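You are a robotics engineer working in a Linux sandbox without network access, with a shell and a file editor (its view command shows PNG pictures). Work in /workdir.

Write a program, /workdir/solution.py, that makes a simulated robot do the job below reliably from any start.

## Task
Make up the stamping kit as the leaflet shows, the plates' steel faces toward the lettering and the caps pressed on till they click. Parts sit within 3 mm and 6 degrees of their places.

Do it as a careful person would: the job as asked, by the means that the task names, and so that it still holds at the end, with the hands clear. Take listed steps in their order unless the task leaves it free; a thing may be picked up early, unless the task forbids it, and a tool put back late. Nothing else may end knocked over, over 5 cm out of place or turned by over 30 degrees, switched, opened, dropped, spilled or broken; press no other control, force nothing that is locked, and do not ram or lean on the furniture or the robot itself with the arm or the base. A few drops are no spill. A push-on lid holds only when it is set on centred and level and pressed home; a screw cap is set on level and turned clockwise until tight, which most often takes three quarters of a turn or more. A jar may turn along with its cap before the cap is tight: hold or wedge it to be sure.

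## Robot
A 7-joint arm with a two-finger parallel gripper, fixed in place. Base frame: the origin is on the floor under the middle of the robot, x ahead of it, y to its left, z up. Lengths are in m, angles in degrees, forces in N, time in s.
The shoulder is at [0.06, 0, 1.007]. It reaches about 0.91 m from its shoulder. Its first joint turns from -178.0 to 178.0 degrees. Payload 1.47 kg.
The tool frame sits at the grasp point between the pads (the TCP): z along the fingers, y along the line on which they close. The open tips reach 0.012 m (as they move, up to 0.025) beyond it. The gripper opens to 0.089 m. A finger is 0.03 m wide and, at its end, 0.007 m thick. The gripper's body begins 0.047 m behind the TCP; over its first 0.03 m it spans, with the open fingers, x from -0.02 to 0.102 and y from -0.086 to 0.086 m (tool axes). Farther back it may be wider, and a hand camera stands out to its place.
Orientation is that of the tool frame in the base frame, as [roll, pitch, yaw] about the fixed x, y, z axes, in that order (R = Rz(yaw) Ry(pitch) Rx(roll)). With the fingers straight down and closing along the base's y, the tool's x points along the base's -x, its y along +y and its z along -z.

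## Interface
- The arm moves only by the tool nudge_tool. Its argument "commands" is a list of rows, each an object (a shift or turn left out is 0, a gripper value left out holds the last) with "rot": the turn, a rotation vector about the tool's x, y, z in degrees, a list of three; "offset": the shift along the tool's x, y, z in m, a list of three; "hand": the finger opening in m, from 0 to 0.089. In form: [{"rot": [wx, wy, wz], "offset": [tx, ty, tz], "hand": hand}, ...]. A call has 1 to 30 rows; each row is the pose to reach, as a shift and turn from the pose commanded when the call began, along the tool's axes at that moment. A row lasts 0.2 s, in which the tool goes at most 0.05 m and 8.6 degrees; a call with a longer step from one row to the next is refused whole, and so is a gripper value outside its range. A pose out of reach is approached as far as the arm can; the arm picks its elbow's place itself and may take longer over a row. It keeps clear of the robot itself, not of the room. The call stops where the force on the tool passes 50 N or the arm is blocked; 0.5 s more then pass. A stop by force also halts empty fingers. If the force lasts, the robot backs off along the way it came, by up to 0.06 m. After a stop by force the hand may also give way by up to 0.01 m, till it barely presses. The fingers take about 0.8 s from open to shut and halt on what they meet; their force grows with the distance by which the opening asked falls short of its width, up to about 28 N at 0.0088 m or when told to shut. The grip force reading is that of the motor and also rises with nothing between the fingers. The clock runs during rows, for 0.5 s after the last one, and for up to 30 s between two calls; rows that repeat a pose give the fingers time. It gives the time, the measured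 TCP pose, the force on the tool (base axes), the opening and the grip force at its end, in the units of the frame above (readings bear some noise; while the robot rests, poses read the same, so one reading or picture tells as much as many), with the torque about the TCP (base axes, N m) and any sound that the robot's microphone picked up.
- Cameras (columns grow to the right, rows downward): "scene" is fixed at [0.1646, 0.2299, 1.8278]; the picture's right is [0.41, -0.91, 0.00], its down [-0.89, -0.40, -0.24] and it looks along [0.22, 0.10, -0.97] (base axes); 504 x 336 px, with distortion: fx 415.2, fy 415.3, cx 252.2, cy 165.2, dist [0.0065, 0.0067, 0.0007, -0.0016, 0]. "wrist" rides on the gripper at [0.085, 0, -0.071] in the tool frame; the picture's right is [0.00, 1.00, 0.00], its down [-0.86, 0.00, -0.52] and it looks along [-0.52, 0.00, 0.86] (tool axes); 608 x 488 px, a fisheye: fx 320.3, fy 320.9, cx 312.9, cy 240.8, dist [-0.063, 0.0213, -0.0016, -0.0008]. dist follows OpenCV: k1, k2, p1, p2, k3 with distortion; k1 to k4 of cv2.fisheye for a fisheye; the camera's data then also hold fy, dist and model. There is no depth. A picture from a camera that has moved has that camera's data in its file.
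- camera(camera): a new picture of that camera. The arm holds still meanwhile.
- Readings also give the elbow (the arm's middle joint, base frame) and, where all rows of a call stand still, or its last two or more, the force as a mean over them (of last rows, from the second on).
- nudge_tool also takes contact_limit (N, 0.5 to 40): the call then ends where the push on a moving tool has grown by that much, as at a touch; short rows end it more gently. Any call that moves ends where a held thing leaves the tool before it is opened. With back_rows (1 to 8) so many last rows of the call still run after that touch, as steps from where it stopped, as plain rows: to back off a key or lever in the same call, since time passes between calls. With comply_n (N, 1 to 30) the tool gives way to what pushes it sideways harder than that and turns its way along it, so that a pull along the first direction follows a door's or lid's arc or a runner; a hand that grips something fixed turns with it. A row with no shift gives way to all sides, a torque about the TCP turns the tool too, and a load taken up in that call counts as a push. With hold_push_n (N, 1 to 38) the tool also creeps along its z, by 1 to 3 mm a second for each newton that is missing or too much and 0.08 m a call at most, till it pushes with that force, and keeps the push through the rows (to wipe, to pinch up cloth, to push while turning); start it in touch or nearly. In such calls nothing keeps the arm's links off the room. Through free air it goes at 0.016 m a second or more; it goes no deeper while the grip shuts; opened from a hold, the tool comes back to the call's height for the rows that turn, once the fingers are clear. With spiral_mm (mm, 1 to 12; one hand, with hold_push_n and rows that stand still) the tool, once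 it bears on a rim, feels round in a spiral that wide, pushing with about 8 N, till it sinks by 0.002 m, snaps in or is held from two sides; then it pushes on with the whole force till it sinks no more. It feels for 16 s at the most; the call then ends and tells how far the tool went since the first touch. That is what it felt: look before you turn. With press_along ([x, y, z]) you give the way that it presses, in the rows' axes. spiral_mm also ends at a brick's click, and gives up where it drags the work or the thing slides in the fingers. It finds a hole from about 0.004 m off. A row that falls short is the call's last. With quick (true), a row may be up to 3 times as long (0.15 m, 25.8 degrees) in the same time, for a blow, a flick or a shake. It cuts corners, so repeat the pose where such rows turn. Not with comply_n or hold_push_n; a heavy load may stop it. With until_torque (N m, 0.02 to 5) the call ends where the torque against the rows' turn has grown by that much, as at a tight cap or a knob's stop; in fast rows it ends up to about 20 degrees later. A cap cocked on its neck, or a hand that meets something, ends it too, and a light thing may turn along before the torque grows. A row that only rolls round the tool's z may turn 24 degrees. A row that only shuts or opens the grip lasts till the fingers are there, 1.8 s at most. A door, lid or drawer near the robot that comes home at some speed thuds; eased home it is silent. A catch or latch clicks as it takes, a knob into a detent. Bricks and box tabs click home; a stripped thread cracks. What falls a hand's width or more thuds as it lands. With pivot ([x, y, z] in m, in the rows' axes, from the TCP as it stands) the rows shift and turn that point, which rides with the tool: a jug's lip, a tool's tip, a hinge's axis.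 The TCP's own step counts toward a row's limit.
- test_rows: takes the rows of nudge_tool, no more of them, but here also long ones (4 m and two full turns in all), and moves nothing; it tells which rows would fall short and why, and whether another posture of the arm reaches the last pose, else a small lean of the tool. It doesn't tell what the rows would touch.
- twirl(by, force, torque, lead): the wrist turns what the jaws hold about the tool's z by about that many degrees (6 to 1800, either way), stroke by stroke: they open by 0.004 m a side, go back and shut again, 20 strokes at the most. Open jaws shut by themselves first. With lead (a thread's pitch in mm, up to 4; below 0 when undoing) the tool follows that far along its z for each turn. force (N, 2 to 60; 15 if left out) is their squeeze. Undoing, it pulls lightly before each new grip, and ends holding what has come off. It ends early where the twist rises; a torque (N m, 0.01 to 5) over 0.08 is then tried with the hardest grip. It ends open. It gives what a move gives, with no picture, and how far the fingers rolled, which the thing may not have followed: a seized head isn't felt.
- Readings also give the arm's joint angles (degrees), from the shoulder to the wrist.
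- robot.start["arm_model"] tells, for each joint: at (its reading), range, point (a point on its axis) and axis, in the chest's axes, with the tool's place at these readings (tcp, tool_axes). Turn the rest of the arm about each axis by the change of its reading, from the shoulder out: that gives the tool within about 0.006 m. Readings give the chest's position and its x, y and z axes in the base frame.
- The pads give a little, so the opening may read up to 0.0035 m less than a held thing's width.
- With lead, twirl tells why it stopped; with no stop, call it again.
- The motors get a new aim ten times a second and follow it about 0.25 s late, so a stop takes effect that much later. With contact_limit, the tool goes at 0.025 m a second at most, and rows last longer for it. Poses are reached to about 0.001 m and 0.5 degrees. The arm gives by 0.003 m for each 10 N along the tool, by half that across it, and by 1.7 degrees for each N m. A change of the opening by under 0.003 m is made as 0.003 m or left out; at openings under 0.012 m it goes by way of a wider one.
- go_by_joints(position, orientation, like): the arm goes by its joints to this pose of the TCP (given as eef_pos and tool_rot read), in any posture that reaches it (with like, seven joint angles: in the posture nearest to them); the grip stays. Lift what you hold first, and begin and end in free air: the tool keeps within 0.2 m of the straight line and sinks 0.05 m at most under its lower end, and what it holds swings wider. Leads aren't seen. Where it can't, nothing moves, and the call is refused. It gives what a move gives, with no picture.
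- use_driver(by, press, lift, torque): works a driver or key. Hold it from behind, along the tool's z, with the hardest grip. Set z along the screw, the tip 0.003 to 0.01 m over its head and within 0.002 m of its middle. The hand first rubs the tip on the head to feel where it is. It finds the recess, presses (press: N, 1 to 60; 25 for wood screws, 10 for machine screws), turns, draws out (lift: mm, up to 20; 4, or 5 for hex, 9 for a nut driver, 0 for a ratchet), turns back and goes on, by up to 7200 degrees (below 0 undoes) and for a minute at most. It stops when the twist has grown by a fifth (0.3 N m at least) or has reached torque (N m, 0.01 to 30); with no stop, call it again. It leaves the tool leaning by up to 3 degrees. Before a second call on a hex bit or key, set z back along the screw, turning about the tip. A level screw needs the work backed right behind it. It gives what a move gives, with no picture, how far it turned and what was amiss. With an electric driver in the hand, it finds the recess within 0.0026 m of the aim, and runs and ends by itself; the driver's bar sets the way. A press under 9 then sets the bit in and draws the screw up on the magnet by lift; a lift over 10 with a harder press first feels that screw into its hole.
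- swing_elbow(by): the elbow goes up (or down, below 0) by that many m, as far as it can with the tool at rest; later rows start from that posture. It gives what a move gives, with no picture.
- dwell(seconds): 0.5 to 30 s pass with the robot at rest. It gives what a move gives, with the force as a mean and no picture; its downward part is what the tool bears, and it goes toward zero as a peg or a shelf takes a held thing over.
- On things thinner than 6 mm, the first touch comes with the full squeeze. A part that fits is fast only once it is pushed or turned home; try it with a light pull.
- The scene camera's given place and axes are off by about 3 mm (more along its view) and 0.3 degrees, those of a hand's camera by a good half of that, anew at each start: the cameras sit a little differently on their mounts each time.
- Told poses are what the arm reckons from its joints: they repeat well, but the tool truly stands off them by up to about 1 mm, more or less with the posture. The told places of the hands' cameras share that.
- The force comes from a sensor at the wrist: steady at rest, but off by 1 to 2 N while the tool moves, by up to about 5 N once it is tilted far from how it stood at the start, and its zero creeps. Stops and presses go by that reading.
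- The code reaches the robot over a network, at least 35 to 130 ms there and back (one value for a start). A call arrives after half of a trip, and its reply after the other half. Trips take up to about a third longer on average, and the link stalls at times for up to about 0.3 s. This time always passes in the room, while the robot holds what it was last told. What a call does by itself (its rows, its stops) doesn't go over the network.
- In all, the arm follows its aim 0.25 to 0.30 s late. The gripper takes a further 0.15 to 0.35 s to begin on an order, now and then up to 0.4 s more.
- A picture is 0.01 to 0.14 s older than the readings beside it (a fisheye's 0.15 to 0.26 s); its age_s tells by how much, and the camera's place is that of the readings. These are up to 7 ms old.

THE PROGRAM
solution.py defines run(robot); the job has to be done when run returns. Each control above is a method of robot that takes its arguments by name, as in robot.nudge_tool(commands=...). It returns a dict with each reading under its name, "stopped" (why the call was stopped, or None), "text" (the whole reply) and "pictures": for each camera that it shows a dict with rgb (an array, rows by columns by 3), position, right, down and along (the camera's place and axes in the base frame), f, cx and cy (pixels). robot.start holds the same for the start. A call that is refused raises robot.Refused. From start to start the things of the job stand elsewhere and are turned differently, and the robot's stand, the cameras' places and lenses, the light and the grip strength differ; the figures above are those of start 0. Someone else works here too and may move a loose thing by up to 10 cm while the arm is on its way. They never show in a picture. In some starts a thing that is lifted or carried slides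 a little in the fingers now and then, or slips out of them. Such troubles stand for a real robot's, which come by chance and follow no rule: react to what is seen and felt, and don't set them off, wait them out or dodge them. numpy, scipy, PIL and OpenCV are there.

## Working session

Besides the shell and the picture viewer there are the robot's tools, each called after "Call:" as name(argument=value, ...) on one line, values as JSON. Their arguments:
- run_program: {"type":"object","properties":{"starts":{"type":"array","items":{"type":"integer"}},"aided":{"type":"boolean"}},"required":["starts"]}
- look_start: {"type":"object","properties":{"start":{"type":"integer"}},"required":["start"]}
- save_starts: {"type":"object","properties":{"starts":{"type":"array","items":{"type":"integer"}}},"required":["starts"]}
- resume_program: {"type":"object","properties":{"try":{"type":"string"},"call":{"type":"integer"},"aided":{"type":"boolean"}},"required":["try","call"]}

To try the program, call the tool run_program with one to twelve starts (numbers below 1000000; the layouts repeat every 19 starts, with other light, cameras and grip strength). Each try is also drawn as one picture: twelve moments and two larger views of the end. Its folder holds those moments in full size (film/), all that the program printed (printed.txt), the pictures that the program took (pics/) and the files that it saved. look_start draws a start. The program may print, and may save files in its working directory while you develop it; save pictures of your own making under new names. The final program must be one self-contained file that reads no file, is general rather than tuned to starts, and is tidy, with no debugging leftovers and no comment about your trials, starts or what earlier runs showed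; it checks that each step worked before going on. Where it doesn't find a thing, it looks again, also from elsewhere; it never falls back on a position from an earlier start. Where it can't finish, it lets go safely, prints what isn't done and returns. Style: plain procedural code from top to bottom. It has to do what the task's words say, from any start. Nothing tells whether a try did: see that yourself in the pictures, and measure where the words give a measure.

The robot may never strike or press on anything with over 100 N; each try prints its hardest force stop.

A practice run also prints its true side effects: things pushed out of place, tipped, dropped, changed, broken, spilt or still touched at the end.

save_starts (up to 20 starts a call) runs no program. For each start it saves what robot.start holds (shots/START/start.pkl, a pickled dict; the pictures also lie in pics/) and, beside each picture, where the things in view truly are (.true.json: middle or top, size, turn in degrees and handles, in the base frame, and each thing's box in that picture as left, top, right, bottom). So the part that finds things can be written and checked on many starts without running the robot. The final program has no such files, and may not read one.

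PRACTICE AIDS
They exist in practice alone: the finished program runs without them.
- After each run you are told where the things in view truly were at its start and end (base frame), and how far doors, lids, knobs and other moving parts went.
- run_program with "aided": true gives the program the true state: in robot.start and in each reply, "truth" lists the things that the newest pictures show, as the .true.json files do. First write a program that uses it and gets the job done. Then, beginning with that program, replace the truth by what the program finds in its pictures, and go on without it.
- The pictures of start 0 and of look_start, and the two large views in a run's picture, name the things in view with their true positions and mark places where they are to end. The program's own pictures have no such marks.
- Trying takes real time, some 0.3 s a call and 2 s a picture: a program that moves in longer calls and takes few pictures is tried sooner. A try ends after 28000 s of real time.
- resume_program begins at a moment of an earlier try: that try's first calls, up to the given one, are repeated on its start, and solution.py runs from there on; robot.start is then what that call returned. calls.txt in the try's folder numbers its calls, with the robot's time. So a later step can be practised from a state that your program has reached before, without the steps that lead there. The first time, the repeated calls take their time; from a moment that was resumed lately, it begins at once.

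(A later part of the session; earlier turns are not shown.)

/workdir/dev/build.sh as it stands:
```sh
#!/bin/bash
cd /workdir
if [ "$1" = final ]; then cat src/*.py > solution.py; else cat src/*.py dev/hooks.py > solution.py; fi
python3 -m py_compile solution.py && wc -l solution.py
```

```bash
cd /workdir && dev/build.sh final && awk 'length>130' solution.py | head; wc solution.py; cp solution.py final_v3.py; python3 -c "import ast;ast.parse(open('solution.py').read())"; diff final_v2.py solution.py; cat dev/chk.py
```

```text
1691 solution.py
 1691 11660 87630 solution.py
462c462,465
<     """Fits a round part that may stand, lie, lean or be upside down near the guess."""
---
>     """Fits a round part that may stand, lie, lean or be upside down near the guess, but is not sunk into the table."""
>     def merit(part):
>         return part["match"] - 20 * max(world["table"] - 0.004 - foot(part), 0)
> 
463a467
>     centre[2] = max(centre[2], world["table"] + 0.012)
471c475
<     tries.sort(key=lambda part: -part["match"])
---
>     tries.sort(key=merit, reverse=True)
473c477
<     best = best_match(tries)
---
>     best = max(tries, key=merit)
479c483
<                 best = best_match([best, level])
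---
>                 best = max(best, level, key=merit)
1373c1377
<     """Sets a plate that leans in a slot upright before it is lifted, so that it doesn't wedge there."""
---
>     """Sets a held plate upright where it leans in a slot."""
1389c1393
<     """Checks the part once more from just before the grasp, takes it and lifts it."""
---
>     """Checks the part once more from just before the grasp, and takes hold of it."""
1413,1415d1416
<             move(arm["p"] + 0.04 * UP, step=0.01)
<             if by_edges(part, width):
<                 grip(0)
1422a1424,1431
> def lift():
>     """Raises the held part; one that is pinched by its edges gets the full squeeze once it is clear."""
>     move(arm["p"] + 0.04 * UP, step=0.01)
>     if arm["held"] and by_edges(arm["held"], arm["width"]):
>         grip(0)
>     return bool(arm["held"])
> 
> 
1624c1633,1637
<                 if p is None:
---
>                 if part["kind"] in FLAT and world["righted"].count(k) < 2 and is_seated(carried(), k, 0.0025):
>                     world["righted"].append(k)      # it only leaned in its slot
>                     let_go()
>                     confirm(k, np.eye(3))
>                 elif lift() and p is None:
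1626c1639
<                 else:
---
>                 elif arm["held"]:
1666c1679
<     world.update(shunned=[], missed=[], failed=[], doubts=[], unsure=[])
---
>     world.update(shunned=[], missed=[], failed=[], doubts=[], unsure=[], righted=[])
# stdin lines: start cx cy yaw | xy (mm) of teal purple pink white gold red green blue yellow red scraper ('-' '-' if hidden)
import sys,numpy as np
P=[(24.1,42),(74.3,42),(124.3,42),(4.3,-42),(45.4,-42),(86.4,-42),(127.4,-42),(-75,60),(-75,28),(-75,-4.3),(-90,-46.6)]
for l in sys.stdin:
    v=[float('nan') if x=='-' else float(x) for x in l.split()]; best=[]
    for d in np.linspace(-.5,.5,11):   # the yaw is told in whole degrees
        a=np.radians(v[3]+d); R=np.array([[np.cos(a),-np.sin(a)],[np.sin(a),np.cos(a)]])
        e=np.linalg.norm((np.reshape(v[4:],(-1,2))-v[1:3])@R-P,axis=1); best.append((np.nansum(e**2),np.nanmax(e),np.nanargmax(e)))
    print(int(v[0]),'worst %.1f mm (part %d)'%min(best)[1:])
```

Call:
run_program(starts=[228,229,230,231,232,233])

```text
start 228: the program ran to its end; ended at 2008 s after 1038 calls; force stops 0; side effects: none; picture: runs/037_start228/film.png
truly, at the start (base frame, m): stamping caddy middle [0.467, 0.304, 0.755], turned 50.0 degrees; teal stamper barrel middle [0.741, 0.191, 0.768], turned -139.0 degrees; silicone head middle [0.607, 0.159, 0.761], turned -131.0 degrees; purple stamper barrel middle [0.765, 0.143, 0.768], turned -45.0 degrees; silicone head middle [0.61, 0.029, 0.753], turned -41.0 degrees; pink stamper barrel middle [0.68, 0.228, 0.768], turned -45.0 degrees; silicone head middle [0.677, 0.055, 0.761], turned -45.0 degrees; white mini polish middle [0.448, 0.491, 0.754], turned 40.0 degrees; gold mini polish middle [0.188, 0.688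, 0.754], turned -122.0 degrees; red mini polish middle [0.259, 0.486, 0.777], turned -20.0 degrees; green mini polish middle [0.199, 0.501, 0.777], turned -45.0 degrees; blue backed plate middle [0.298, 0.567, 0.785], turned -45.0 degrees; yellow backed plate middle [0.346, 0.615, 0.785], turned -45.0 degrees; red backed plate middle [0.322, 0.591, 0.785], turned -45.0 degrees; plain scraper middle [0.274, 0.543, 0.773], turned -45.0 degrees; stamper cap middle [0.575, 0.086, 0.759], turned 32.0 degrees
truly, at the end (base frame, m): stamping caddy middle [0.467, 0.304, 0.755], turned 50.0 degrees; teal stamper barrel middle [0.451, 0.349, 0.774], turned -46.0 degrees; purple stamper barrel middle [0.483, 0.387, 0.774], turned -18.0 degrees; pink stamper barrel middle [0.516, 0.425, 0.774], turned -27.0 degrees; white mini polish middle [0.501, 0.279, 0.783], turned -120.0 degrees; gold mini polish middle [0.529, 0.311, 0.783], turned -68.0 degrees; red mini polish middle [0.555, 0.343, 0.783], turned -3.0 degrees; green mini polish middle [0.581, 0.373, 0.783], turned -69.0 degrees; blue backed plate middle [0.373, 0.285, 0.791], turned 49.0 degrees; yellow backed plate middle [0.398, 0.265, 0.791], turned 50.0 degrees; red backed plate middle [0.422, 0.244, 0.791], turned 50.0 degrees; plain scraper middle [0.444, 0.205, 0.779], turned 50.0 degrees; stamper cap middle [0.516, 0.425, 0.8], turned 67.0 degrees; stamper cap middle [0.451, 0.349, 0.8], turned 37.0 degrees; stamper cap middle [0.483, 0.387, 0.8], turned -9.0 degrees
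The kit is made up.

start 229: the program ran to its end; ended at 1330 s after 765 calls; force stops 0; side effects: none; picture: runs/037_start229/film.png
truly, at the start (base frame, m): stamping caddy middle [0.413, -0.195, 0.755], turned 115.0 degrees; teal stamper barrel middle [0.542, -0.48, 0.768], turned -90.0 degrees; silicone head middle [0.418, -0.42, 0.761], turned -90.0 degrees; purple stamper barrel middle [0.569, -0.615, 0.757], turned 0.0 degrees; silicone head middle [0.333, -0.482, 0.753], turned 169.0 degrees; pink stamper barrel middle [0.542, -0.42, 0.768], turned -90.0 degrees; silicone head middle [0.39, -0.554, 0.761], turned -57.0 degrees; white mini polish middle [0.374, 0.039, 0.777], turned -40.0 degrees; gold mini polish middle [0.301, 0.181, 0.753], turned -86.0 degrees; red mini polish middle [0.449, 0.042, 0.777], turned 33.0 degrees; green mini polish middle [0.395, 0.114, 0.777], turned -86.0 degrees; blue backed plate middle [0.513, 0.099, 0.785], turned -86.0 degrees; yellow backed plate middle [0.581, 0.103, 0.785], turned -86.0 degrees; red backed plate middle [0.547, 0.101, 0.785], turned -86.0 degrees; plain scraper middle [0.479, 0.097, 0.773], turned -86.0 degrees; stamper cap middle [0.481, -0.401, 0.762], turned -86.0 degrees
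truly, at the end (base frame, m): stamping caddy middle [0.413, -0.195, 0.755], turned 115.0 degrees; purple stamper barrel middle [0.344, -0.145, 0.774], turned 43.0 degrees; pink stamper barrel middle [0.323, -0.101, 0.774], turned -118.0 degrees; white mini polish middle [0.449, -0.174, 0.783], turned -68.0 degrees; gold mini polish middle [0.432, -0.137, 0.783], turned -163.0 degrees; red mini polish middle [0.414, -0.1, 0.783], turned -55.0 degrees; green mini polish middle [0.398, -0.063, 0.783], turned -173.0 degrees; blue backed plate middle [0.39, -0.288, 0.791], turned 115.0 degrees; yellow backed plate middle [0.419, -0.275, 0.791], turned 115.0 degrees; red backed plate middle [0.448, -0.261, 0.791], turned 115.0 degrees; plain scraper middle [0.492, -0.256, 0.779], turned 115.0 degrees; stamper cap middle [0.364, -0.192, 0.8], turned -103.0 degrees; stamper cap middle [0.344, -0.145, 0.8], turned -79.0 degrees; stamper cap middle [0.323, -0.101, 0.8], turned -98.0 degrees; parts board middle [0.481, 0.097, 0.751], turned -86.0 degrees; stamping kit leaflet middle [0.747, -0.198, 0.873], turned -97.0 degrees
The kit is made up.

start 230: the program ran to its end; ended at 1545 s after 834 calls; force stops 0; side effects: none; picture: runs/037_start230/film.png
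truly, at the start (base frame, m): stamping caddy middle [0.453, 0.312, 0.755], turned 2.0 degrees; teal stamper barrel middle [0.723, 0.185, 0.768], turned -45.0 degrees; silicone head middle [0.593, 0.14, 0.761], turned -45.0 degrees; purple stamper barrel middle [0.827, 0.101, 0.757], turned 44.0 degrees; silicone head middle [0.605, 0.081, 0.761], turned 78.0 degrees; pink stamper barrel middle [0.666, 0.235, 0.768], turned 128.0 degrees; silicone head middle [0.677, 0.055, 0.761], turned -45.0 degrees; white mini polish middle [0.307, 0.458, 0.777], turned -133.0 degrees; gold mini polish middle [0.16, 0.407, 0.753], turned 132.0 degrees; red mini polish middle [0.412, 0.468, 0.753], turned 41.0 degrees; green mini polish middle [0.199, 0.501, 0.777], turned -45.0 degrees; blue backed plate middle [0.298, 0.567, 0.785], turned -45.0 degrees; yellow backed plate middle [0.346, 0.615, 0.785], turned -45.0 degrees; red backed plate middle [0.322, 0.591, 0.785], turned -45.0 degrees; plain scraper middle [0.274, 0.543, 0.773], turned -45.0 degrees; stamper cap middle [0.623, 0.186, 0.762], turned -124.0 degrees
truly, at the end (base frame, m): stamping caddy middle [0.453, 0.312, 0.755], turned 2.0 degrees; teal stamper barrel middle [0.476, 0.354, 0.774], turned -58.0 degrees; purple stamper barrel middle [0.526, 0.356, 0.774], turned 106.0 degrees; pink stamper barrel middle [0.575, 0.359, 0.774], turned 107.0 degrees; white mini polish middle [0.459, 0.271, 0.783], turned -164.0 degrees; gold mini polish middle [0.501, 0.271, 0.783], turned 19.0 degrees; red mini polish middle [0.542, 0.273, 0.783], turned 170.0 degrees; green mini polish middle [0.582, 0.275, 0.783], turned -116.0 degrees; blue backed plate middle [0.375, 0.369, 0.791], turned 2.0 degrees; yellow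 backed plate middle [0.377, 0.336, 0.791], turned 2.0 degrees; red backed plate middle [0.379, 0.305, 0.791], turned 2.0 degrees; plain scraper middle [0.366, 0.262, 0.779], turned 2.0 degrees; stamper cap middle [0.575, 0.359, 0.8], turned -85.0 degrees; stamper cap middle [0.526, 0.356, 0.8], turned -97.0 degrees; stamper cap middle [0.476, 0.354, 0.8], turned -36.0 degrees
The kit is made up.

start 231: the program ran to its end; ended at 1320 s after 769 calls; force stops 0; side effects: none; picture: runs/037_start231/film.png
truly, at the start (base frame, m): stamping caddy middle [0.449, -0.115, 0.755], turned 32.0 degrees; teal stamper barrel middle [0.56, -0.389, 0.768], turned -49.0 degrees; silicone head middle [0.418, -0.32, 0.761], turned -90.0 degrees; purple stamper barrel middle [0.578, -0.471, 0.768], turned 86.0 degrees; silicone head middle [0.386, -0.39, 0.761], turned 107.0 degrees; pink stamper barrel middle [0.542, -0.32, 0.768], turned -90.0 degrees; silicone head middle [0.383, -0.449, 0.761], turned -94.0 degrees; white mini polish middle [0.489, 0.047, 0.753], turned 3.0 degrees; gold mini polish middle [0.372, 0.273, 0.777], turned 105.0 degrees; red mini polish middle [0.412, 0.15, 0.777], turned 86.0 degrees; green mini polish middle [0.403, 0.21, 0.777], turned -87.0 degrees; blue backed plate middle [0.521, 0.194, 0.785], turned -87.0 degrees; yellow backed plate middle [0.589, 0.198, 0.785], turned -87.0 degrees; red backed plate middle [0.555, 0.196, 0.785], turned -87.0 degrees; plain scraper middle [0.487, 0.192, 0.773], turned -87.0 degrees; stamper cap middle [0.48, -0.32, 0.762], turned -90.0 degrees
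truly, at the end (base frame, m): stamping caddy middle [0.449, -0.115, 0.755], turned 32.0 degrees; teal stamper barrel middle [0.447, -0.067, 0.774], turned -20.0 degrees; purple stamper barrel middle [0.49, -0.04, 0.774], turned 135.0 degrees; pink stamper barrel middle [0.531, -0.014, 0.774], turned -42.0 degrees; white mini polish middle [0.475, -0.148, 0.783], turned 124.0 degrees; gold mini polish middle [0.51, -0.126, 0.783], turned 105.0 degrees; red mini polish middle [0.544, -0.104, 0.783], turned 65.0 degrees; green mini polish middle [0.578, -0.083, 0.783], turned -87.0 degrees; blue backed plate middle [0.354, -0.104, 0.791], turned 32.0 degrees; yellow backed plate middle [0.371, -0.131, 0.791], turned 32.0 degrees; red backed plate middle [0.388, -0.159, 0.791], turned 32.0 degrees; plain scraper middle [0.398, -0.202, 0.779], turned 32.0 degrees; stamper cap middle [0.49, -0.04, 0.8], turned -21.0 degrees; stamper cap middle [0.447, -0.067, 0.8], turned 18.0 degrees; stamper cap middle [0.531, -0.014, 0.8], turned -127.0 degrees; stamping kit leaflet middle [0.761, -0.075, 0.873], turned -93.0 degrees
The kit is made up.

start 232: the program ran to its end; ended at 1660 s after 918 calls; force stops 0; side effects: none; picture: runs/037_start232/film.png
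truly, at the start (base frame, m): stamping caddy middle [0.549, 0.215, 0.755], turned -44.0 degrees; teal stamper barrel middle [0.793, 0.044, 0.768], turned -45.0 degrees; silicone head middle [0.62, 0.046, 0.753], turned -132.0 degrees; purple stamper barrel middle [0.844, -0.019, 0.768], turned 71.0 degrees; silicone head middle [0.706, -0.044, 0.761], turned -45.0 degrees; pink stamper barrel middle [0.735, 0.107, 0.768], turned -131.0 degrees; silicone head middle [0.75, -0.106, 0.761], turned 63.0 degrees; white mini polish middle [0.36, 0.333, 0.777], turned -105.0 degrees; gold mini polish middle [0.271, 0.214, 0.753], turned 130.0 degrees; red mini polish middle [0.335, 0.294, 0.777], turned -45.0 degrees; green mini polish middle [0.27, 0.359, 0.777], turned -45.0 degrees; blue backed plate middle [0.369, 0.426, 0.785], turned -45.0 degrees; yellow backed plate middle [0.417, 0.474, 0.785], turned -45.0 degrees; red backed plate middle [0.393, 0.45, 0.785], turned -45.0 degrees; plain scraper middle [0.345, 0.402, 0.773], turned -45.0 degrees; stamper cap middle [0.672, 0.067, 0.76], turned 64.0 degrees
truly, at the end (base frame, m): stamping caddy middle [0.549, 0.215, 0.755], turned -44.0 degrees; teal stamper barrel middle [0.595, 0.229, 0.774], turned 36.0 degrees; purple stamper barrel middle [0.632, 0.196, 0.774], turned 26.0 degrees; pink stamper barrel middle [0.669, 0.161, 0.774], turned -177.0 degrees; white mini polish middle [0.524, 0.182, 0.783], turned -136.0 degrees; gold mini polish middle [0.554, 0.153, 0.783], turned -1.0 degrees; red mini polish middle [0.583, 0.126, 0.783], turned -131.0 degrees; green mini polish middle [0.613, 0.099, 0.783], turned -150.0 degrees; blue backed plate middle [0.538, 0.311, 0.791], turned -44.0 degrees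; yellow backed plate middle [0.513, 0.286, 0.791], turned -44.0 degrees; red backed plate middle [0.493, 0.264, 0.791], turned -44.0 degrees; plain scraper middle [0.452, 0.244, 0.779], turned -44.0 degrees; stamper cap middle [0.669, 0.161, 0.8], turned 61.0 degrees; stamper cap middle [0.595, 0.229, 0.8], turned 65.0 degrees; stamper cap middle [0.632, 0.196, 0.8], turned 88.0 degrees; parts board middle [0.346, 0.403, 0.751], turned -45.0 degrees
The kit is made up.

start 233: the program ran to its end; ended at 1482 s after 868 calls; force stops 0; side effects: none; picture: runs/037_start233/film.png
truly, at the start (base frame, m): stamping caddy middle [0.462, 0.325, 0.755], turned -126.0 degrees; teal stamper barrel middle [0.758, 0.15, 0.768], turned -45.0 degrees; silicone head middle [0.584, 0.033, 0.753], turned -129.0 degrees; purple stamper barrel middle [0.862, 0.1, 0.764], turned -32.0 degrees; silicone head middle [0.668, 0.038, 0.761], turned -79.0 degrees; pink stamper barrel middle [0.715, 0.223, 0.768], turned -134.0 degrees; silicone head middle [0.713, 0.02, 0.761], turned -45.0 degrees; white mini polish middle [0.282, 0.422, 0.777], turned -43.0 degrees; gold mini polish middle [0.187, 0.483, 0.777], turned 163.0 degrees; red mini polish middle [0.321, 0.458, 0.777], turned 47.0 degrees; green mini polish middle [0.249, 0.454, 0.777], turned -43.0 degrees; blue backed plate middle [0.345, 0.523, 0.785], turned -43.0 degrees; yellow backed plate middle [0.392, 0.573, 0.785], turned -43.0 degrees; red backed plate middle [0.368, 0.548, 0.785], turned -43.0 degrees; plain scraper middle [0.322, 0.499, 0.773], turned -43.0 degrees; stamper cap middle [0.644, 0.155, 0.762], turned 48.0 degrees
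truly, at the end (base frame, m): stamping caddy middle [0.462, 0.325, 0.755], turned -126.0 degrees; teal stamper barrel middle [0.483, 0.281, 0.774], turned -45.0 degrees; pink stamper barrel middle [0.424, 0.199, 0.774], turned -95.0 degrees; white mini polish middle [0.426, 0.346, 0.783], turned -132.0 degrees; gold mini polish middle [0.402, 0.313, 0.783], turned 144.0 degrees; red mini polish middle [0.378, 0.28, 0.783], turned 57.0 degrees; green mini polish middle [0.354, 0.246, 0.783], turned -51.0 degrees; blue backed plate middle [0.554, 0.35, 0.791], turned -126.0 degrees; yellow backed plate middle [0.528, 0.369, 0.791], turned -126.0 degrees; red backed plate middle [0.502, 0.387, 0.791], turned -126.0 degrees; plain scraper middle [0.477, 0.425, 0.779], turned -125.0 degrees; stamper cap middle [0.483, 0.281, 0.8], turned 90.0 degrees; stamper cap middle [0.454, 0.241, 0.8], turned -141.0 degrees; stamper cap middle [0.424, 0.199, 0.8], turned -132.0 degrees; parts board middle [0.323, 0.5, 0.751], turned -43.0 degrees
The kit is made up.
```

```bash
cd /workdir && cmp solution.py final_v3.py && python3 dev/chk.py <<'E'
228 467 304 50 451 349 483 387 516 425 501 279 529 311 555 343 581 373 373 285 398 265 422 244 444 205
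229 413 -195 115 364 -192 344 -145 323 -101 449 -174 432 -137 414 -100 398 -63 390 -288 419 -275 448 -261 492 -256
230 453 312 2 476 354 526 356 575 359 459 271 501 271 542 273 582 275 375 369 377 336 379 305 366 262
231 449 -115 32 447 -67 490 -40 531 -14 475 -148 510 -126 544 -104 578 -83 354 -104 371 -131 388 -159 398 -202
232 549 215 -44 595 229 632 196 669 161 524 182 554 153 583 126 613 99 538 311 513 286 493 264 452 244
233 462 325 -126 483 281 454 241 424 199 426 346 402 313 378 280 354 246 554 350 528 369 502 387 477 425
E
for s in 228 229 230 231 232 233; do echo == $s; ls runs/037_start$s; cat runs/037_start$s/printed.txt | head; done
```

```text
228 worst 1.3 mm (part 3)
229 worst 1.5 mm (part 10)
230 worst 1.3 mm (part 4)
231 worst 1.2 mm (part 6)
232 worst 2.3 mm (part 7)
233 worst 1.5 mm (part 1)
== 228
calls.txt
film
film.png
pics
printed.txt
solution.py
The kit is made up.
== 229
calls.txt
film
film.png
pics
printed.txt
solution.py
The kit is made up.
== 230
calls.txt
film
film.png
pics
printed.txt
solution.py
The kit is made up.
== 231
calls.txt
film
film.png
pics
printed.txt
solution.py
The kit is made up.
== 232
calls.txt
film
film.png
pics
printed.txt
solution.py
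The kit is made up.
== 233
calls.txt
film
film.png
pics
printed.txt
solution.py
The kit is made up.
```

View /workdir/runs/037_start228/film.png

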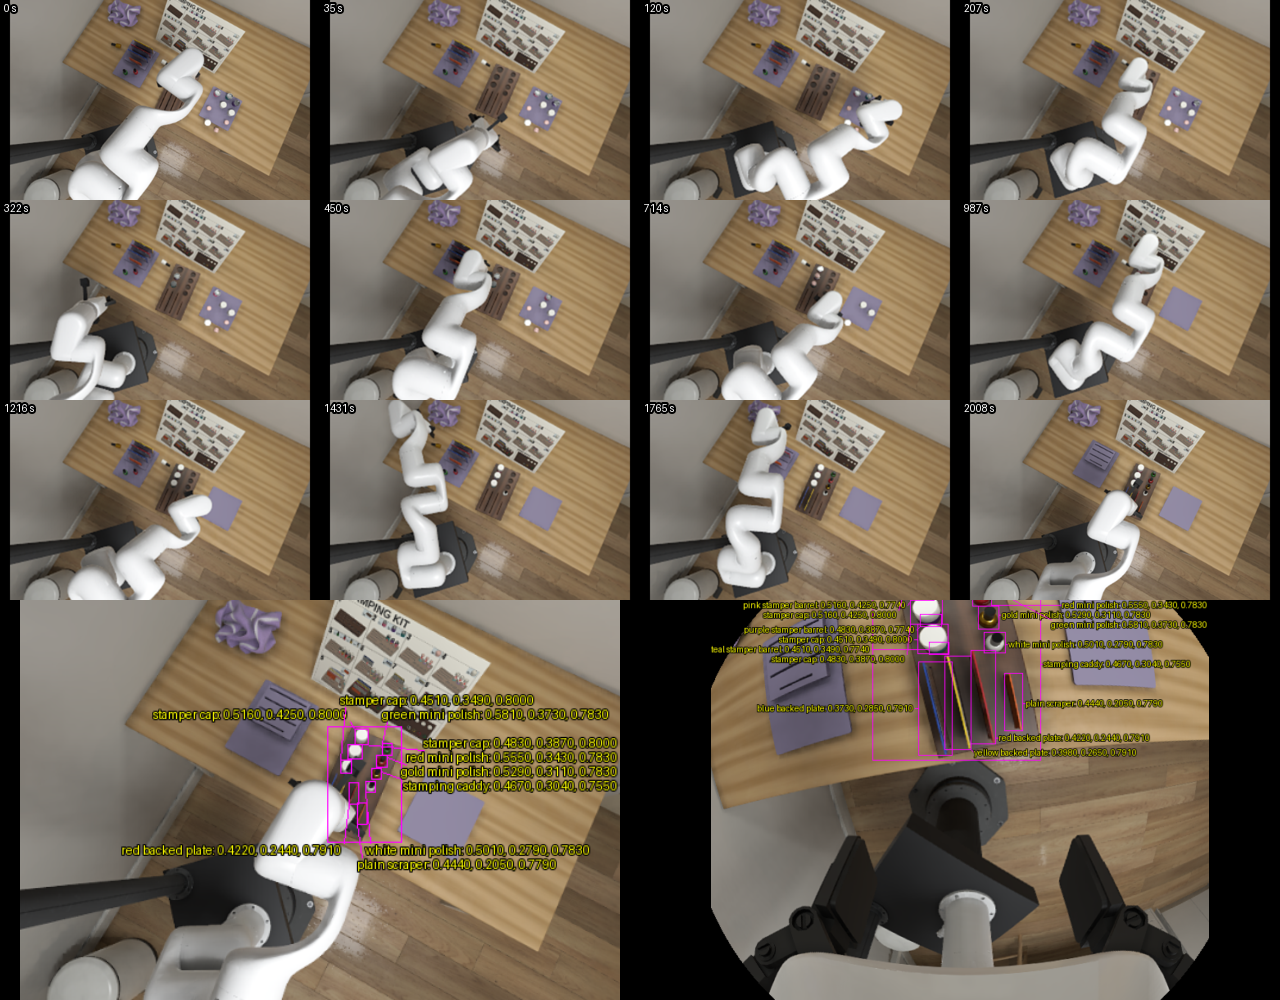

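```bash
cd /workdir && head -c 1500 runs/037_start228/calls.txt; echo; cat dev/rp.py; grep -n "def " src/e_move.py src/f_job.py
```

```text
1 0.8 s nudge_tool
2 2.1 s nudge_tool
3 5.7 s go_by_joints
4 6.8 s nudge_tool
5 6.9 s camera
6 8.5 s go_by_joints
7 9.5 s nudge_tool
8 9.6 s camera
9 12.6 s nudge_tool
10 13.7 s nudge_tool
11 13.8 s camera
12 16.4 s nudge_tool
13 17.5 s nudge_tool
14 17.6 s camera
15 20.3 s nudge_tool
16 21.3 s nudge_tool
17 21.5 s camera
18 24.2 s nudge_tool
19 25.2 s nudge_tool
20 25.4 s camera
21 28.2 s nudge_tool
22 29.3 s nudge_tool
23 29.4 s camera
24 31.8 s nudge_tool
25 32.9 s nudge_tool
26 33.0 s camera
27 35.4 s nudge_tool
28 36.5 s nudge_tool
29 36.6 s camera
30 39.1 s nudge_tool
31 40.1 s nudge_tool
32 40.3 s camera
33 48.5 s nudge_tool
34 49.5 s nudge_tool
35 49.7 s camera
36 54.3 s nudge_tool
37 55.4 s nudge_tool
38 55.5 s camera
39 61.6 s nudge_tool
40 64.8 s nudge_tool
41 65.9 s nudge_tool
42 66.0 s camera
43 88.8 s nudge_tool
44 89.9 s nudge_tool
45 90.0 s camera
46 96.3 s nudge_tool
47 99.5 s nudge_tool
48 100.6 s nudge_tool
49 100.7 s camera
50 105.1 s nudge_tool
51 106.2 s nudge_tool
52 106.3 s camera
53 112.3 s nudge_tool
54 113.3 s nudge_tool
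55 113.5 s camera
56 119.9 s nudge_tool
57 123.2 s nudge_tool
58 124.2 s nudge_tool
59 124.4 s camera
60 129.4 s nudge_tool
61 130.4 s nudge_tool
62 130.6 s camera
63 162.4 s nudge_tool
64 163.4 s nudge_tool
65 163.5 s camera
66 170.2 s nudge_tool
67 173.7 s nudge_tool
68 174.7 s nudge_tool
69 174.9 s camera
70 179.3 s nudge_tool
71 186.0 s nudge_tool
72 188.4 s nudge_tool
73 189.5 s nudge_tool
74 189.6 s camera
75 190.7 s nudge_too
import sys,glob,cv2,numpy as np,os
# rp.py RUN call1,call2,.. [cols] : montage of a run's own pictures by camera call number
d=glob.glob('/workdir/runs/'+sys.argv[1])[0]
calls=[l.split() for l in open(d+'/calls.txt') if l.split()[-1]=='camera']
files=sorted(glob.glob(d+'/pics/*_wrist.png'),key=lambda f:int(os.path.basename(f).split('_')[0]))[1:]
F={int(c[0]):(f,float(c[1])) for c,f in zip(calls,files)}
if __name__=='__main__':
    ims=[]; n=int(sys.argv[3]) if len(sys.argv)>3 else 4
    for c in map(int,sys.argv[2].split(',')):
        im=cv2.imread(F[c][0])[20:420,60:560].copy(); cv2.putText(im,'%d %.0fs'%(c,F[c][1]),(5,20),0,.6,(0,255,0),2); z=1500/n/500; ims.append(cv2.resize(im,None,fx=z,fy=z,interpolation=cv2.INTER_AREA))
    ims+=[ims[0]*0]*(-len(ims)%n); cv2.imwrite('/tmp/a.png',np.vstack([np.hstack(ims[i:i+n]) for i in range(0,len(ims),n)]))
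src/e_move.py:5:def note(reply):
src/e_move.py:15:def nudge(rows, **options):
src/e_move.py:19:def grip(gap):
src/e_move.py:23:def follow(points, frames, step=0.04, **options):
src/e_move.py:40:def move(p, R=None, **options):
src/e_move.py:44:def back_off(way):
src/e_move.py:48:def push(force, count, way=np.zeros(3)):
src/e_move.py:54:def is_at(p, R, shift, degrees):
src/e_move.py:58:def settle(p, R):
src/e_move.py:65:def swing_to(p, R):
src/e_move.py:75:def travel(p, R, gap=None):
src/e_move.py:94:def carried():
src/e_move.py:99:def look():
src/e_move.py:111:def look_closely(thing, count, reach=0.2, views=()):
src/e_move.py:137:def overlook(azimuth, radius, lean):
src/e_move.py:142:def first_look():
src/e_move.py:157:def survey():
src/f_job.py:5:def seat_of(k, stance=np.eye(3)):
src/f_job.py:16:def is_seated(part, k, shift=0.004):
src/f_job.py:24:def forget(part):
src/f_job.py:28:def near_parts(part, reach):
src/f_job.py:32:def vanished(part, views):
src/f_job.py:43:def pose_of(part, views):
src/f_job.py:53:def examine(part, wary):
src/f_job.py:74:def locate(k, wary):
src/f_job.py:88:def drift(part, view):
src/f_job.py:101:def straighten():
src/f_job.py:111:def bite(part):
src/f_job.py:117:def pick(part, p, R, opening, width):
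src/f_job.py:149:def lift():
src/f_job.py:157:def let_go():
src/f_job.py:165:def shun(p):
src/f_job.py:170:def put_down(p, R):
src/f_job.py:183:def put_here():
src/f_job.py:191:def put_aside():
src/f_job.py:206:def drag(part):
src/f_job.py:218:def tool_at(seat, R):
src/f_job.py:225:def take_aim(k):
src/f_job.py:246:def check_hold(view):
src/f_job.py:260:def feel_foot():
src/f_job.py:268:def lower_in(p, R, kind):
src/f_job.py:285:def insert(k, R):
src/f_job.py:310:def confirm(k, stance):
src/f_job.py:320:def press_cap(k):
src/f_job.py:340:def do_step(k):
src/f_job.py:377:def inspect():
src/f_job.py:388:def make_up_kit():
src/f_job.py:398:def run(robot):
```

Call:
run_program(starts=[234,235,236,237,238,239])

```text
start 234: the program ran to its end; ended at 1285 s after 768 calls; force stops 0; side effects: none; picture: runs/038_start234/film.png
truly, at the start (base frame, m): stamping caddy middle [0.407, -0.14, 0.755], turned 117.0 degrees; teal stamper barrel middle [0.512, -0.424, 0.768], turned -94.0 degrees; silicone head middle [0.301, -0.386, 0.754], turned -81.0 degrees; purple stamper barrel middle [0.51, -0.479, 0.768], turned 97.0 degrees; silicone head middle [0.368, -0.43, 0.761], turned -90.0 degrees; pink stamper barrel middle [0.492, -0.37, 0.768], turned -90.0 degrees; silicone head middle [0.375, -0.496, 0.761], turned -128.0 degrees; white mini polish middle [0.322, 0.087, 0.777], turned -111.0 degrees; gold mini polish middle [0.249, 0.221, 0.754], turned -88.0 degrees; red mini polish middle [0.39, 0.081, 0.777], turned 11.0 degrees; green mini polish middle [0.345, 0.163, 0.777], turned -90.0 degrees; blue backed plate middle [0.462, 0.14, 0.785], turned -90.0 degrees; yellow backed plate middle [0.53, 0.14, 0.785], turned -90.0 degrees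; red backed plate middle [0.496, 0.14, 0.785], turned -90.0 degrees; plain scraper middle [0.428, 0.14, 0.773], turned -90.0 degrees; stamper cap middle [0.432, -0.359, 0.762], turned 77.0 degrees
truly, at the end (base frame, m): stamping caddy middle [0.407, -0.14, 0.755], turned 117.0 degrees; teal stamper barrel middle [0.359, -0.139, 0.774], turned -41.0 degrees; purple stamper barrel middle [0.336, -0.094, 0.774], turned 80.0 degrees; pink stamper barrel middle [0.313, -0.049, 0.774], turned -116.0 degrees; white mini polish middle [0.442, -0.118, 0.783], turned -146.0 degrees; gold mini polish middle [0.424, -0.082, 0.783], turned 163.0 degrees; red mini polish middle [0.405, -0.045, 0.783], turned -64.0 degrees; green mini polish middle [0.387, -0.008, 0.783], turned 174.0 degrees; blue backed plate middle [0.388, -0.235, 0.791], turned 117.0 degrees; yellow backed plate middle [0.417, -0.22, 0.791], turned 117.0 degrees; red backed plate middle [0.445, -0.204, 0.791], turned 118.0 degrees; plain scraper middle [0.49, -0.2, 0.779], turned 117.0 degrees; stamper cap middle [0.313, -0.049, 0.8], turned 61.0 degrees; stamper cap middle [0.336, -0.094, 0.8], turned -96.0 degrees; stamper cap middle [0.359, -0.139, 0.8], turned -76.0 degrees; stamping kit leaflet middle [0.709, -0.082, 0.873], turned -92.0 degrees
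The kit is made up.

start 235: the program ran to its end; ended at 1238 s after 740 calls; force stops 0; side effects: none; picture: runs/038_start235/film.png
truly, at the start (base frame, m): stamping caddy middle [0.494, -0.14, 0.755], turned -91.0 degrees; teal stamper barrel middle [0.56, -0.359, 0.768], turned 47.0 degrees; silicone head middle [0.361, -0.488, 0.753], turned 93.0 degrees; purple stamper barrel middle [0.506, -0.499, 0.768], turned -176.0 degrees; silicone head middle [0.424, -0.434, 0.761], turned -87.0 degrees; pink stamper barrel middle [0.425, -0.352, 0.768], turned -115.0 degrees; silicone head middle [0.427, -0.494, 0.761], turned -87.0 degrees; white mini polish middle [0.436, 0.086, 0.777], turned -12.0 degrees; gold mini polish middle [0.398, 0.287, 0.754], turned 177.0 degrees; red mini polish middle [0.378, -0.006, 0.753], turned -2.0 degrees; green mini polish middle [0.399, 0.166, 0.777], turned -93.0 degrees; blue backed plate middle [0.514, 0.138, 0.785], turned -93.0 degrees; yellow backed plate middle [0.582, 0.134, 0.785], turned -93.0 degrees; red backed plate middle [0.548, 0.136, 0.785], turned -93.0 degrees; plain scraper middle [0.48, 0.139, 0.773], turned -93.0 degrees; stamper cap middle [0.485, -0.345, 0.762], turned 67.0 degrees
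truly, at the end (base frame, m): stamping caddy middle [0.494, -0.14, 0.755], turned -91.0 degrees; purple stamper barrel middle [0.536, -0.215, 0.774], turned 140.0 degrees; pink stamper barrel middle [0.534, -0.264, 0.774], turned 163.0 degrees; white mini polish middle [0.453, -0.144, 0.783], turned -46.0 degrees; gold mini polish middle [0.452, -0.185, 0.783], turned 119.0 degrees; red mini polish middle [0.451, -0.226, 0.783], turned 120.0 degrees; green mini polish middle [0.451, -0.266, 0.783], turned 152.0 degrees; blue backed plate middle [0.556, -0.066, 0.791], turned -91.0 degrees; yellow backed plate middle [0.523, -0.065, 0.791], turned -91.0 degrees; red backed plate middle [0.491, -0.065, 0.791], turned -91.0 degrees; plain scraper middle [0.449, -0.049, 0.779], turned -91.0 degrees; stamper cap middle [0.536, -0.215, 0.8], turned 53.0 degrees; stamper cap middle [0.534, -0.264, 0.8], turned -131.0 degrees; stamper cap middle [0.536, -0.164, 0.8], turned -62.0 degrees; stamping kit leaflet middle [0.729, -0.059, 0.873], turned -91.0 degrees; parts board middle [0.482, 0.139, 0.751], turned -93.0 degrees
The kit is made up.

start 236: the program ran to its end; ended at 1173 s after 696 calls; force stops 0; side effects: none; picture: runs/038_start236/film.png
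truly, at the start (base frame, m): stamping caddy middle [0.44, -0.095, 0.755], turned -90.0 degrees; teal stamper barrel middle [0.492, -0.38, 0.768], turned -90.0 degrees; silicone head middle [0.331, -0.287, 0.761], turned 139.0 degrees; purple stamper barrel middle [0.492, -0.44, 0.768], turned -90.0 degrees; silicone head middle [0.266, -0.384, 0.754], turned -100.0 degrees; pink stamper barrel middle [0.492, -0.32, 0.768], turned -90.0 degrees; silicone head middle [0.342, -0.453, 0.761], turned -40.0 degrees; white mini polish middle [0.323, 0.056, 0.769], turned 85.0 degrees; gold mini polish middle [0.405, 0.349, 0.754], turned -16.0 degrees; red mini polish middle [0.389, 0.145, 0.777], turned 97.0 degrees; green mini polish middle [0.34, 0.217, 0.777], turned -90.0 degrees; blue backed plate middle [0.457, 0.194, 0.785], turned -90.0 degrees; yellow backed plate middle [0.525, 0.193, 0.785], turned -90.0 degrees; red backed plate middle [0.491, 0.194, 0.785], turned -90.0 degrees; plain scraper middle [0.423, 0.194, 0.773], turned -90.0 degrees; stamper cap middle [0.43, -0.32, 0.762], turned -90.0 degrees
truly, at the end (base frame, m): stamping caddy middle [0.44, -0.095, 0.755], turned -90.0 degrees; pink stamper barrel middle [0.482, -0.218, 0.774], turned -163.0 degrees; white mini polish middle [0.398, -0.1, 0.783], turned 60.0 degrees; gold mini polish middle [0.399, -0.14, 0.783], turned -86.0 degrees; red mini polish middle [0.399, -0.181, 0.783], turned -15.0 degrees; green mini polish middle [0.398, -0.222, 0.783], turned 147.0 degrees; blue backed plate middle [0.5, -0.021, 0.791], turned -90.0 degrees; yellow backed plate middle [0.468, -0.02, 0.791], turned -90.0 degrees; red backed plate middle [0.436, -0.02, 0.791], turned -90.0 degrees; plain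 scraper middle [0.394, -0.005, 0.779], turned -90.0 degrees; stamper cap middle [0.482, -0.119, 0.8], turned -103.0 degrees; stamper cap middle [0.482, -0.169, 0.8], turned -134.0 degrees; stamper cap middle [0.482, -0.218, 0.8], turned 10.0 degrees; stamping kit leaflet middle [0.705, -0.132, 0.873], turned -80.0 degrees; parts board middle [0.424, 0.194, 0.751], turned -90.0 degrees; parts board middle [0.43, -0.38, 0.744], turned -90.0 degrees
The kit is made up.

start 237: the program ran to its end; ended at 1433 s after 785 calls; force stops 0; side effects: none; picture: runs/038_start237/film.png
truly, at the start (base frame, m): stamping caddy middle [0.45, 0.264, 0.755], turned 34.0 degrees; teal stamper barrel middle [0.687, 0.15, 0.768], turned -45.0 degrees; silicone head middle [0.495, 0.052, 0.753], turned 35.0 degrees; purple stamper barrel middle [0.73, 0.107, 0.768], turned -45.0 degrees; silicone head middle [0.565, 0.053, 0.761], turned 132.0 degrees; pink stamper barrel middle [0.645, 0.192, 0.768], turned -45.0 degrees; silicone head middle [0.626, 0.028, 0.761], turned -126.0 degrees; white mini polish middle [0.225, 0.466, 0.777], turned 137.0 degrees; gold mini polish middle [0.135, 0.533, 0.777], turned -106.0 degrees; red mini polish middle [0.32, 0.418, 0.769], turned -62.0 degrees; green mini polish middle [0.163, 0.478, 0.777], turned -39.0 degrees; blue backed plate middle [0.255, 0.554, 0.785], turned -39.0 degrees; yellow backed plate middle [0.298, 0.606, 0.785], turned -39.0 degrees; red backed plate middle [0.277, 0.58, 0.785], turned -39.0 degrees; plain scraper middle [0.234, 0.527, 0.773], turned -39.0 degrees; stamper cap middle [0.573, 0.156, 0.762], turned 44.0 degrees
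truly, at the end (base frame, m): stamping caddy middle [0.45, 0.264, 0.755], turned 34.0 degrees; teal stamper barrel middle [0.446, 0.313, 0.774], turned 34.0 degrees; purple stamper barrel middle [0.488, 0.341, 0.774], turned -23.0 degrees; pink stamper barrel middle [0.529, 0.368, 0.774], turned -54.0 degrees; white mini polish middle [0.477, 0.231, 0.783], turned 129.0 degrees; gold mini polish middle [0.511, 0.255, 0.783], turned -156.0 degrees; red mini polish middle [0.545, 0.278, 0.783], turned -81.0 degrees; green mini polish middle [0.578, 0.301, 0.783], turned -77.0 degrees; blue backed plate middle [0.355, 0.272, 0.791], turned 35.0 degrees; yellow backed plate middle [0.372, 0.244, 0.791], turned 34.0 degrees; red backed plate middle [0.391, 0.218, 0.791], turned 35.0 degrees; plain scraper middle [0.403, 0.175, 0.779], turned 35.0 degrees; stamper cap middle [0.488, 0.341, 0.8], turned 65.0 degrees; stamper cap middle [0.446, 0.313, 0.8], turned -24.0 degrees; stamper cap middle [0.529, 0.368, 0.8], turned -169.0 degrees; parts board middle [0.643, 0.106, 0.744], turned -45.0 degrees
The kit is made up.

start 238: the program ran to its end; ended at 1340 s after 758 calls; force stops 0; side effects: none; picture: runs/038_start238/film.png
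truly, at the start (base frame, m): stamping caddy middle [0.464, 0.334, 0.755], turned -135.0 degrees; teal stamper barrel middle [0.757, 0.163, 0.768], turned 128.0 degrees; silicone head middle [0.612, 0.117, 0.761], turned 177.0 degrees; purple stamper barrel middle [0.836, 0.099, 0.768], turned 82.0 degrees; silicone head middle [0.647, 0.069, 0.761], turned 85.0 degrees; pink stamper barrel middle [0.716, 0.192, 0.768], turned -45.0 degrees; silicone head middle [0.713, 0.02, 0.761], turned -45.0 degrees; white mini polish middle [0.267, 0.433, 0.777], turned -45.0 degrees; gold mini polish middle [0.217, 0.527, 0.777], turned -53.0 degrees; red mini polish middle [0.331, 0.341, 0.766], turned 70.0 degrees; green mini polish middle [0.235, 0.465, 0.777], turned -45.0 degrees; blue backed plate middle [0.334, 0.532, 0.785], turned -45.0 degrees; yellow backed plate middle [0.382, 0.58, 0.785], turned -45.0 degrees; red backed plate middle [0.358, 0.556, 0.785], turned -45.0 degrees; plain scraper middle [0.31, 0.508, 0.773], turned -45.0 degrees; stamper cap middle [0.672, 0.148, 0.762], turned -45.0 degrees
truly, at the end (base frame, m): stamping caddy middle [0.464, 0.334, 0.755], turned -135.0 degrees; teal stamper barrel middle [0.478, 0.288, 0.774], turned -161.0 degrees; white mini polish middle [0.433, 0.361, 0.783], turned -132.0 degrees; gold mini polish middle [0.404, 0.332, 0.783], turned -81.0 degrees; red mini polish middle [0.375, 0.303, 0.783], turned -92.0 degrees; green mini polish middle [0.346, 0.274, 0.783], turned -73.0 degrees; blue backed plate middle [0.561, 0.344, 0.791], turned -135.0 degrees; yellow backed plate middle [0.538, 0.368, 0.791], turned -135.0 degrees; red backed plate middle [0.515, 0.39, 0.791], turned -135.0 degrees; plain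 scraper middle [0.495, 0.43, 0.779], turned -135.0 degrees; stamper cap middle [0.478, 0.288, 0.8], turned 27.0 degrees; stamper cap middle [0.441, 0.252, 0.8], turned 27.0 degrees; stamper cap middle [0.406, 0.216, 0.8], turned -3.0 degrees; parts board middle [0.311, 0.509, 0.751], turned -45.0 degrees
The kit is made up.

start 239: the program ran to its end; ended at 1228 s after 713 calls; force stops 0; side effects: none; picture: runs/038_start239/film.png
truly, at the start (base frame, m): stamping caddy middle [0.465, -0.096, 0.755], turned -7.0 degrees; teal stamper barrel middle [0.542, -0.43, 0.768], turned -90.0 degrees; silicone head middle [0.415, -0.345, 0.761], turned -136.0 degrees; purple stamper barrel middle [0.57, -0.519, 0.768], turned -74.0 degrees; silicone head middle [0.333, -0.438, 0.753], turned 3.0 degrees; pink stamper barrel middle [0.553, -0.381, 0.768], turned 5.0 degrees; silicone head middle [0.418, -0.49, 0.761], turned -90.0 degrees; white mini polish middle [0.394, 0.057, 0.777], turned -39.0 degrees; gold mini polish middle [0.417, 0.207, 0.777], turned 139.0 degrees; red mini polish middle [0.497, 0.006, 0.754], turned -122.0 degrees; green mini polish middle [0.396, 0.149, 0.777], turned -80.0 degrees; blue backed plate middle [0.516, 0.146, 0.785], turned -80.0 degrees; yellow backed plate middle [0.583, 0.157, 0.785], turned -80.0 degrees; red backed plate middle [0.549, 0.152, 0.785], turned -80.0 degrees; plain scraper middle [0.482, 0.14, 0.773], turned -80.0 degrees; stamper cap middle [0.496, -0.337, 0.762], turned 99.0 degrees
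truly, at the end (base frame, m): stamping caddy middle [0.465, -0.096, 0.755], turned -7.0 degrees; purple stamper barrel middle [0.544, -0.063, 0.774], turned 75.0 degrees; pink stamper barrel middle [0.593, -0.069, 0.774], turned 35.0 degrees; white mini polish middle [0.465, -0.138, 0.783], turned -68.0 degrees; gold mini polish middle [0.506, -0.143, 0.783], turned 98.0 degrees; red mini polish middle [0.545, -0.148, 0.783], turned -67.0 degrees; green mini polish middle [0.586, -0.154, 0.783], turned -111.0 degrees; blue backed plate middle [0.398, -0.027, 0.791], turned -7.0 degrees; yellow backed plate middle [0.395, -0.059, 0.791], turned -7.0 degrees; red backed plate middle [0.39, -0.091, 0.791], turned -7.0 degrees; plain scraper middle [0.37, -0.131, 0.779], turned -7.0 degrees; stamper cap middle [0.544, -0.063, 0.8], turned 129.0 degrees; stamper cap middle [0.495, -0.057, 0.8], turned -50.0 degrees; stamper cap middle [0.593, -0.069, 0.8], turned 115.0 degrees; parts board middle [0.483, 0.14, 0.751], turned -80.0 degrees; stamping kit leaflet middle [0.762, -0.122, 0.873], turned -95.0 degrees
The kit is made up.
```

```bash
cd /workdir && python3 dev/chk.py <<'E'
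234 407 -140 117 359 -139 336 -94 313 -49 442 -118 424 -82 405 -45 387 -8 388 -235 417 -220 445 -204 490 -200
235 494 -140 -91 536 -164 536 -215 534 -264 453 -144 452 -185 451 -226 451 -266 556 -66 523 -65 491 -65 449 -49
236 440 -95 -90 482 -119 482 -169 482 -218 398 -100 399 -140 399 -181 398 -222 500 -21 468 -20 436 -20 394 -5
237 450 264 34 446 313 488 341 529 368 477 231 511 255 545 278 578 301 355 272 372 244 391 218 403 175
238 464 334 -135 478 288 441 252 406 216 433 361 404 332 375 303 346 274 561 344 538 368 515 390 495 430
239 465 -96 -7 495 -57 544 -63 593 -69 465 -138 506 -143 545 -148 586 -154 398 -27 395 -59 390 -91 370 -131
E
sed -n 137,200p src/e_move.py; sed -n 340,430p src/f_job.py
```

```text
234 worst 1.6 mm (part 4)
235 worst 1.1 mm (part 7)
236 worst 1.3 mm (part 2)
237 worst 1.1 mm (part 10)
238 worst 1.8 mm (part 4)
239 worst 1.1 mm (part 4)
def overlook(azimuth, radius, lean):
    """The pose high over the table from which the camera surveys it."""
    return arm["shoulder"] + turn("z", azimuth) @ [radius, 0, 0.07], tool_frame(azimuth, lean)


def first_look():
    """Calibrates the camera by the fingers and finds roughly where the caddy and the leaflet stand."""
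    grip(WIDE)
    move(np.r_[arm["p"][:2], max(arm["p"][2], arm["shoulder"][2] + 0.11)])
    views = []
    for azimuth, radius, lean in ((15, 0.42, 40), (-10, 0.36, 30), (40, 0.32, 25), (-40, 0.32, 25), (70, 0.3, 25)):
        pose = overlook(azimuth, radius, lean)
        if swing_to(*pose) or move(*pose):
            views.append(look())
            calibrate(views, (12, 8, 5, 3, 2, 2))
        if len(views) > 1 and any(read_fixtures(views, height) for height in TABLE_HEIGHTS[:2 * len(views) - 3]):
            return True
    return False


def survey():
    """Looks the table over from many places, each time from slightly other ones, and builds the world anew."""
    middle = bearing(world["caddy"]["p"] - arm["shoulder"]) + (0, 6, -6)[world["surveys"] % 3]
    places = [(middle + a, 0.42, 40) for a in (-36, -12, 12, 36)] + [(middle + a, 0.30, 22) for a in (42, 14, -14, -42)]
    far = [look() for place in places if travel(*overlook(*place), WIDE)]
    world["surveys"] += 1
    if len(far) < 3 or not read_fixtures(far, world["table"]):
        return False
    find_mats(far)
    near = look_closely(world["caddy"], 3, 0.28)
    blank_leaflet(near)
    if not world["set"]:
        calibrate(far + near, (4, 3, 2, 2), world["caddy"])
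        world["table"] = world["caddy"]["p"][2] - CADDY[2] / 2
    caddy = dict(world["caddy"], p=np.r_[world["caddy"]["p"][:2], world["table"] + CADDY[2] / 2])
    move_caddy(fit(caddy, near + far, [0.003, 0.003, 0, 0, 0, 1], (4, 2, 2), world["set"].values()))
    read_parts(far + near)
    if len(world["set"]) + sum(credit(part) > 0.4 for part in world["parts"]) < len(KIT):
        more = [view for mat in world["mats"] for view in look_closely(mat, 3, 0.28)]
        blank_leaflet(more)
        read_parts(far + near + more)
    world["stale"] = False
    return True
def do_step(k):
    """Gets one part into its seat, setting it down and taking it anew on the way if it can't be taken there as it is."""
    arm["clicked"], setbacks = False, 0
    for attempt in range(12):
        part = locate(k, attempt % 2 == 0) if setbacks < 5 else None
        if part is None:
            return False
        part["tries"] = part.get("tries", 0) + 1
        if is_seated(part, k, 0.004 + 0.002 * (part["tries"] > 3)):
            forget(part)
            world["set"][k] = part
        else:
            cost, grasp, p, R = plan_flat(part, k) if part["kind"] in FLAT else plan_round(part, k)
            if cost == np.inf:
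                setbacks += 1
                if part["tries"] > 1:
                    drag(part)
            elif pick(part, *grasp):
                if part["kind"] in FLAT and world["righted"].count(k) < 2 and is_seated(carried(), k, 0.0025):
                    world["righted"].append(k)      # it only leaned in its slot
                    let_go()
                    confirm(k, np.eye(3))
                elif lift() and p is None:
                    setbacks += not insert(k, R)
                elif arm["held"]:
                    put_down(p, R)
        if arm["held"]:
            put_aside()
        if k in world["set"] and KIT[k][0] == "cap":
            press_cap(k)
            if not arm["clicked"]:
                world["parts"].append(dict(world["set"].pop(k), match=0.0))
        if k in world["set"]:
            return True
    return False


def inspect():
    """Looks the kit over; a polish, plate or scraper that is no longer seen in its seat counts as loose again."""
    views = look_closely(world["caddy"], 3, 0.26)
    if views:
        move_caddy(fit(world["caddy"], views, [0.002, 0.002, 0, 0, 0, 0.5], (7, 4, 2, 2), world["set"].values()))
        for k, part in list(world["set"].items()):
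            found = fit(part, views, [0.002, 0.002, 0.002, 3, 3, 1 * (part["kind"] in FLAT)], (5, 3, 2, 2), solids(part))
            if part["kind"] in ("polish", *FLAT) and (vanished(part, views) or not is_seated(found, k)):
                world["parts"].append(world["set"].pop(k))


def make_up_kit():
    """Does the leaflet's steps in order, and once more those that are left or that the last look finds undone."""
    for last in (False, True):
        for k, (kind, *_) in enumerate(KIT):
            if k not in world["set"] and (kind not in ("head", "cap") or k - 3 in world["set"]):
                do_step(k)
        if not last:
            inspect()


def run(robot):
    arm.clear()
    world.clear()
    arm.update(robot=robot, held=None, clicked=False)
    world.update(mount=np.zeros(6), table=0.0, set={}, parts=[], rack=[], mats=[], heaps=[], surveys=0)
    # Spots, poses, grasps, sightings and steps that go amiss are remembered, so that the next attempt differs.
    world.update(shunned=[], missed=[], failed=[], doubts=[], unsure=[], righted=[])
    note(robot.start)
    read_arm_model(robot.start)
    if first_look() and (survey() or survey()):
        try:
            make_up_kit()
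        except robot.Refused as refusal:
            print("A move was refused:", refusal)
            if arm["held"]:
                put_here()
        travel(*overlook(bearing(world["caddy"]["p"] - arm["shoulder"]), 0.36, 10))
    undone = [f"{colour} {kind}" for k, (kind, colour, _, _) in enumerate(KIT) if k not in world["set"]]
    print("Not done: " + ", ".join(undone) if undone else "The kit is made up.")
```

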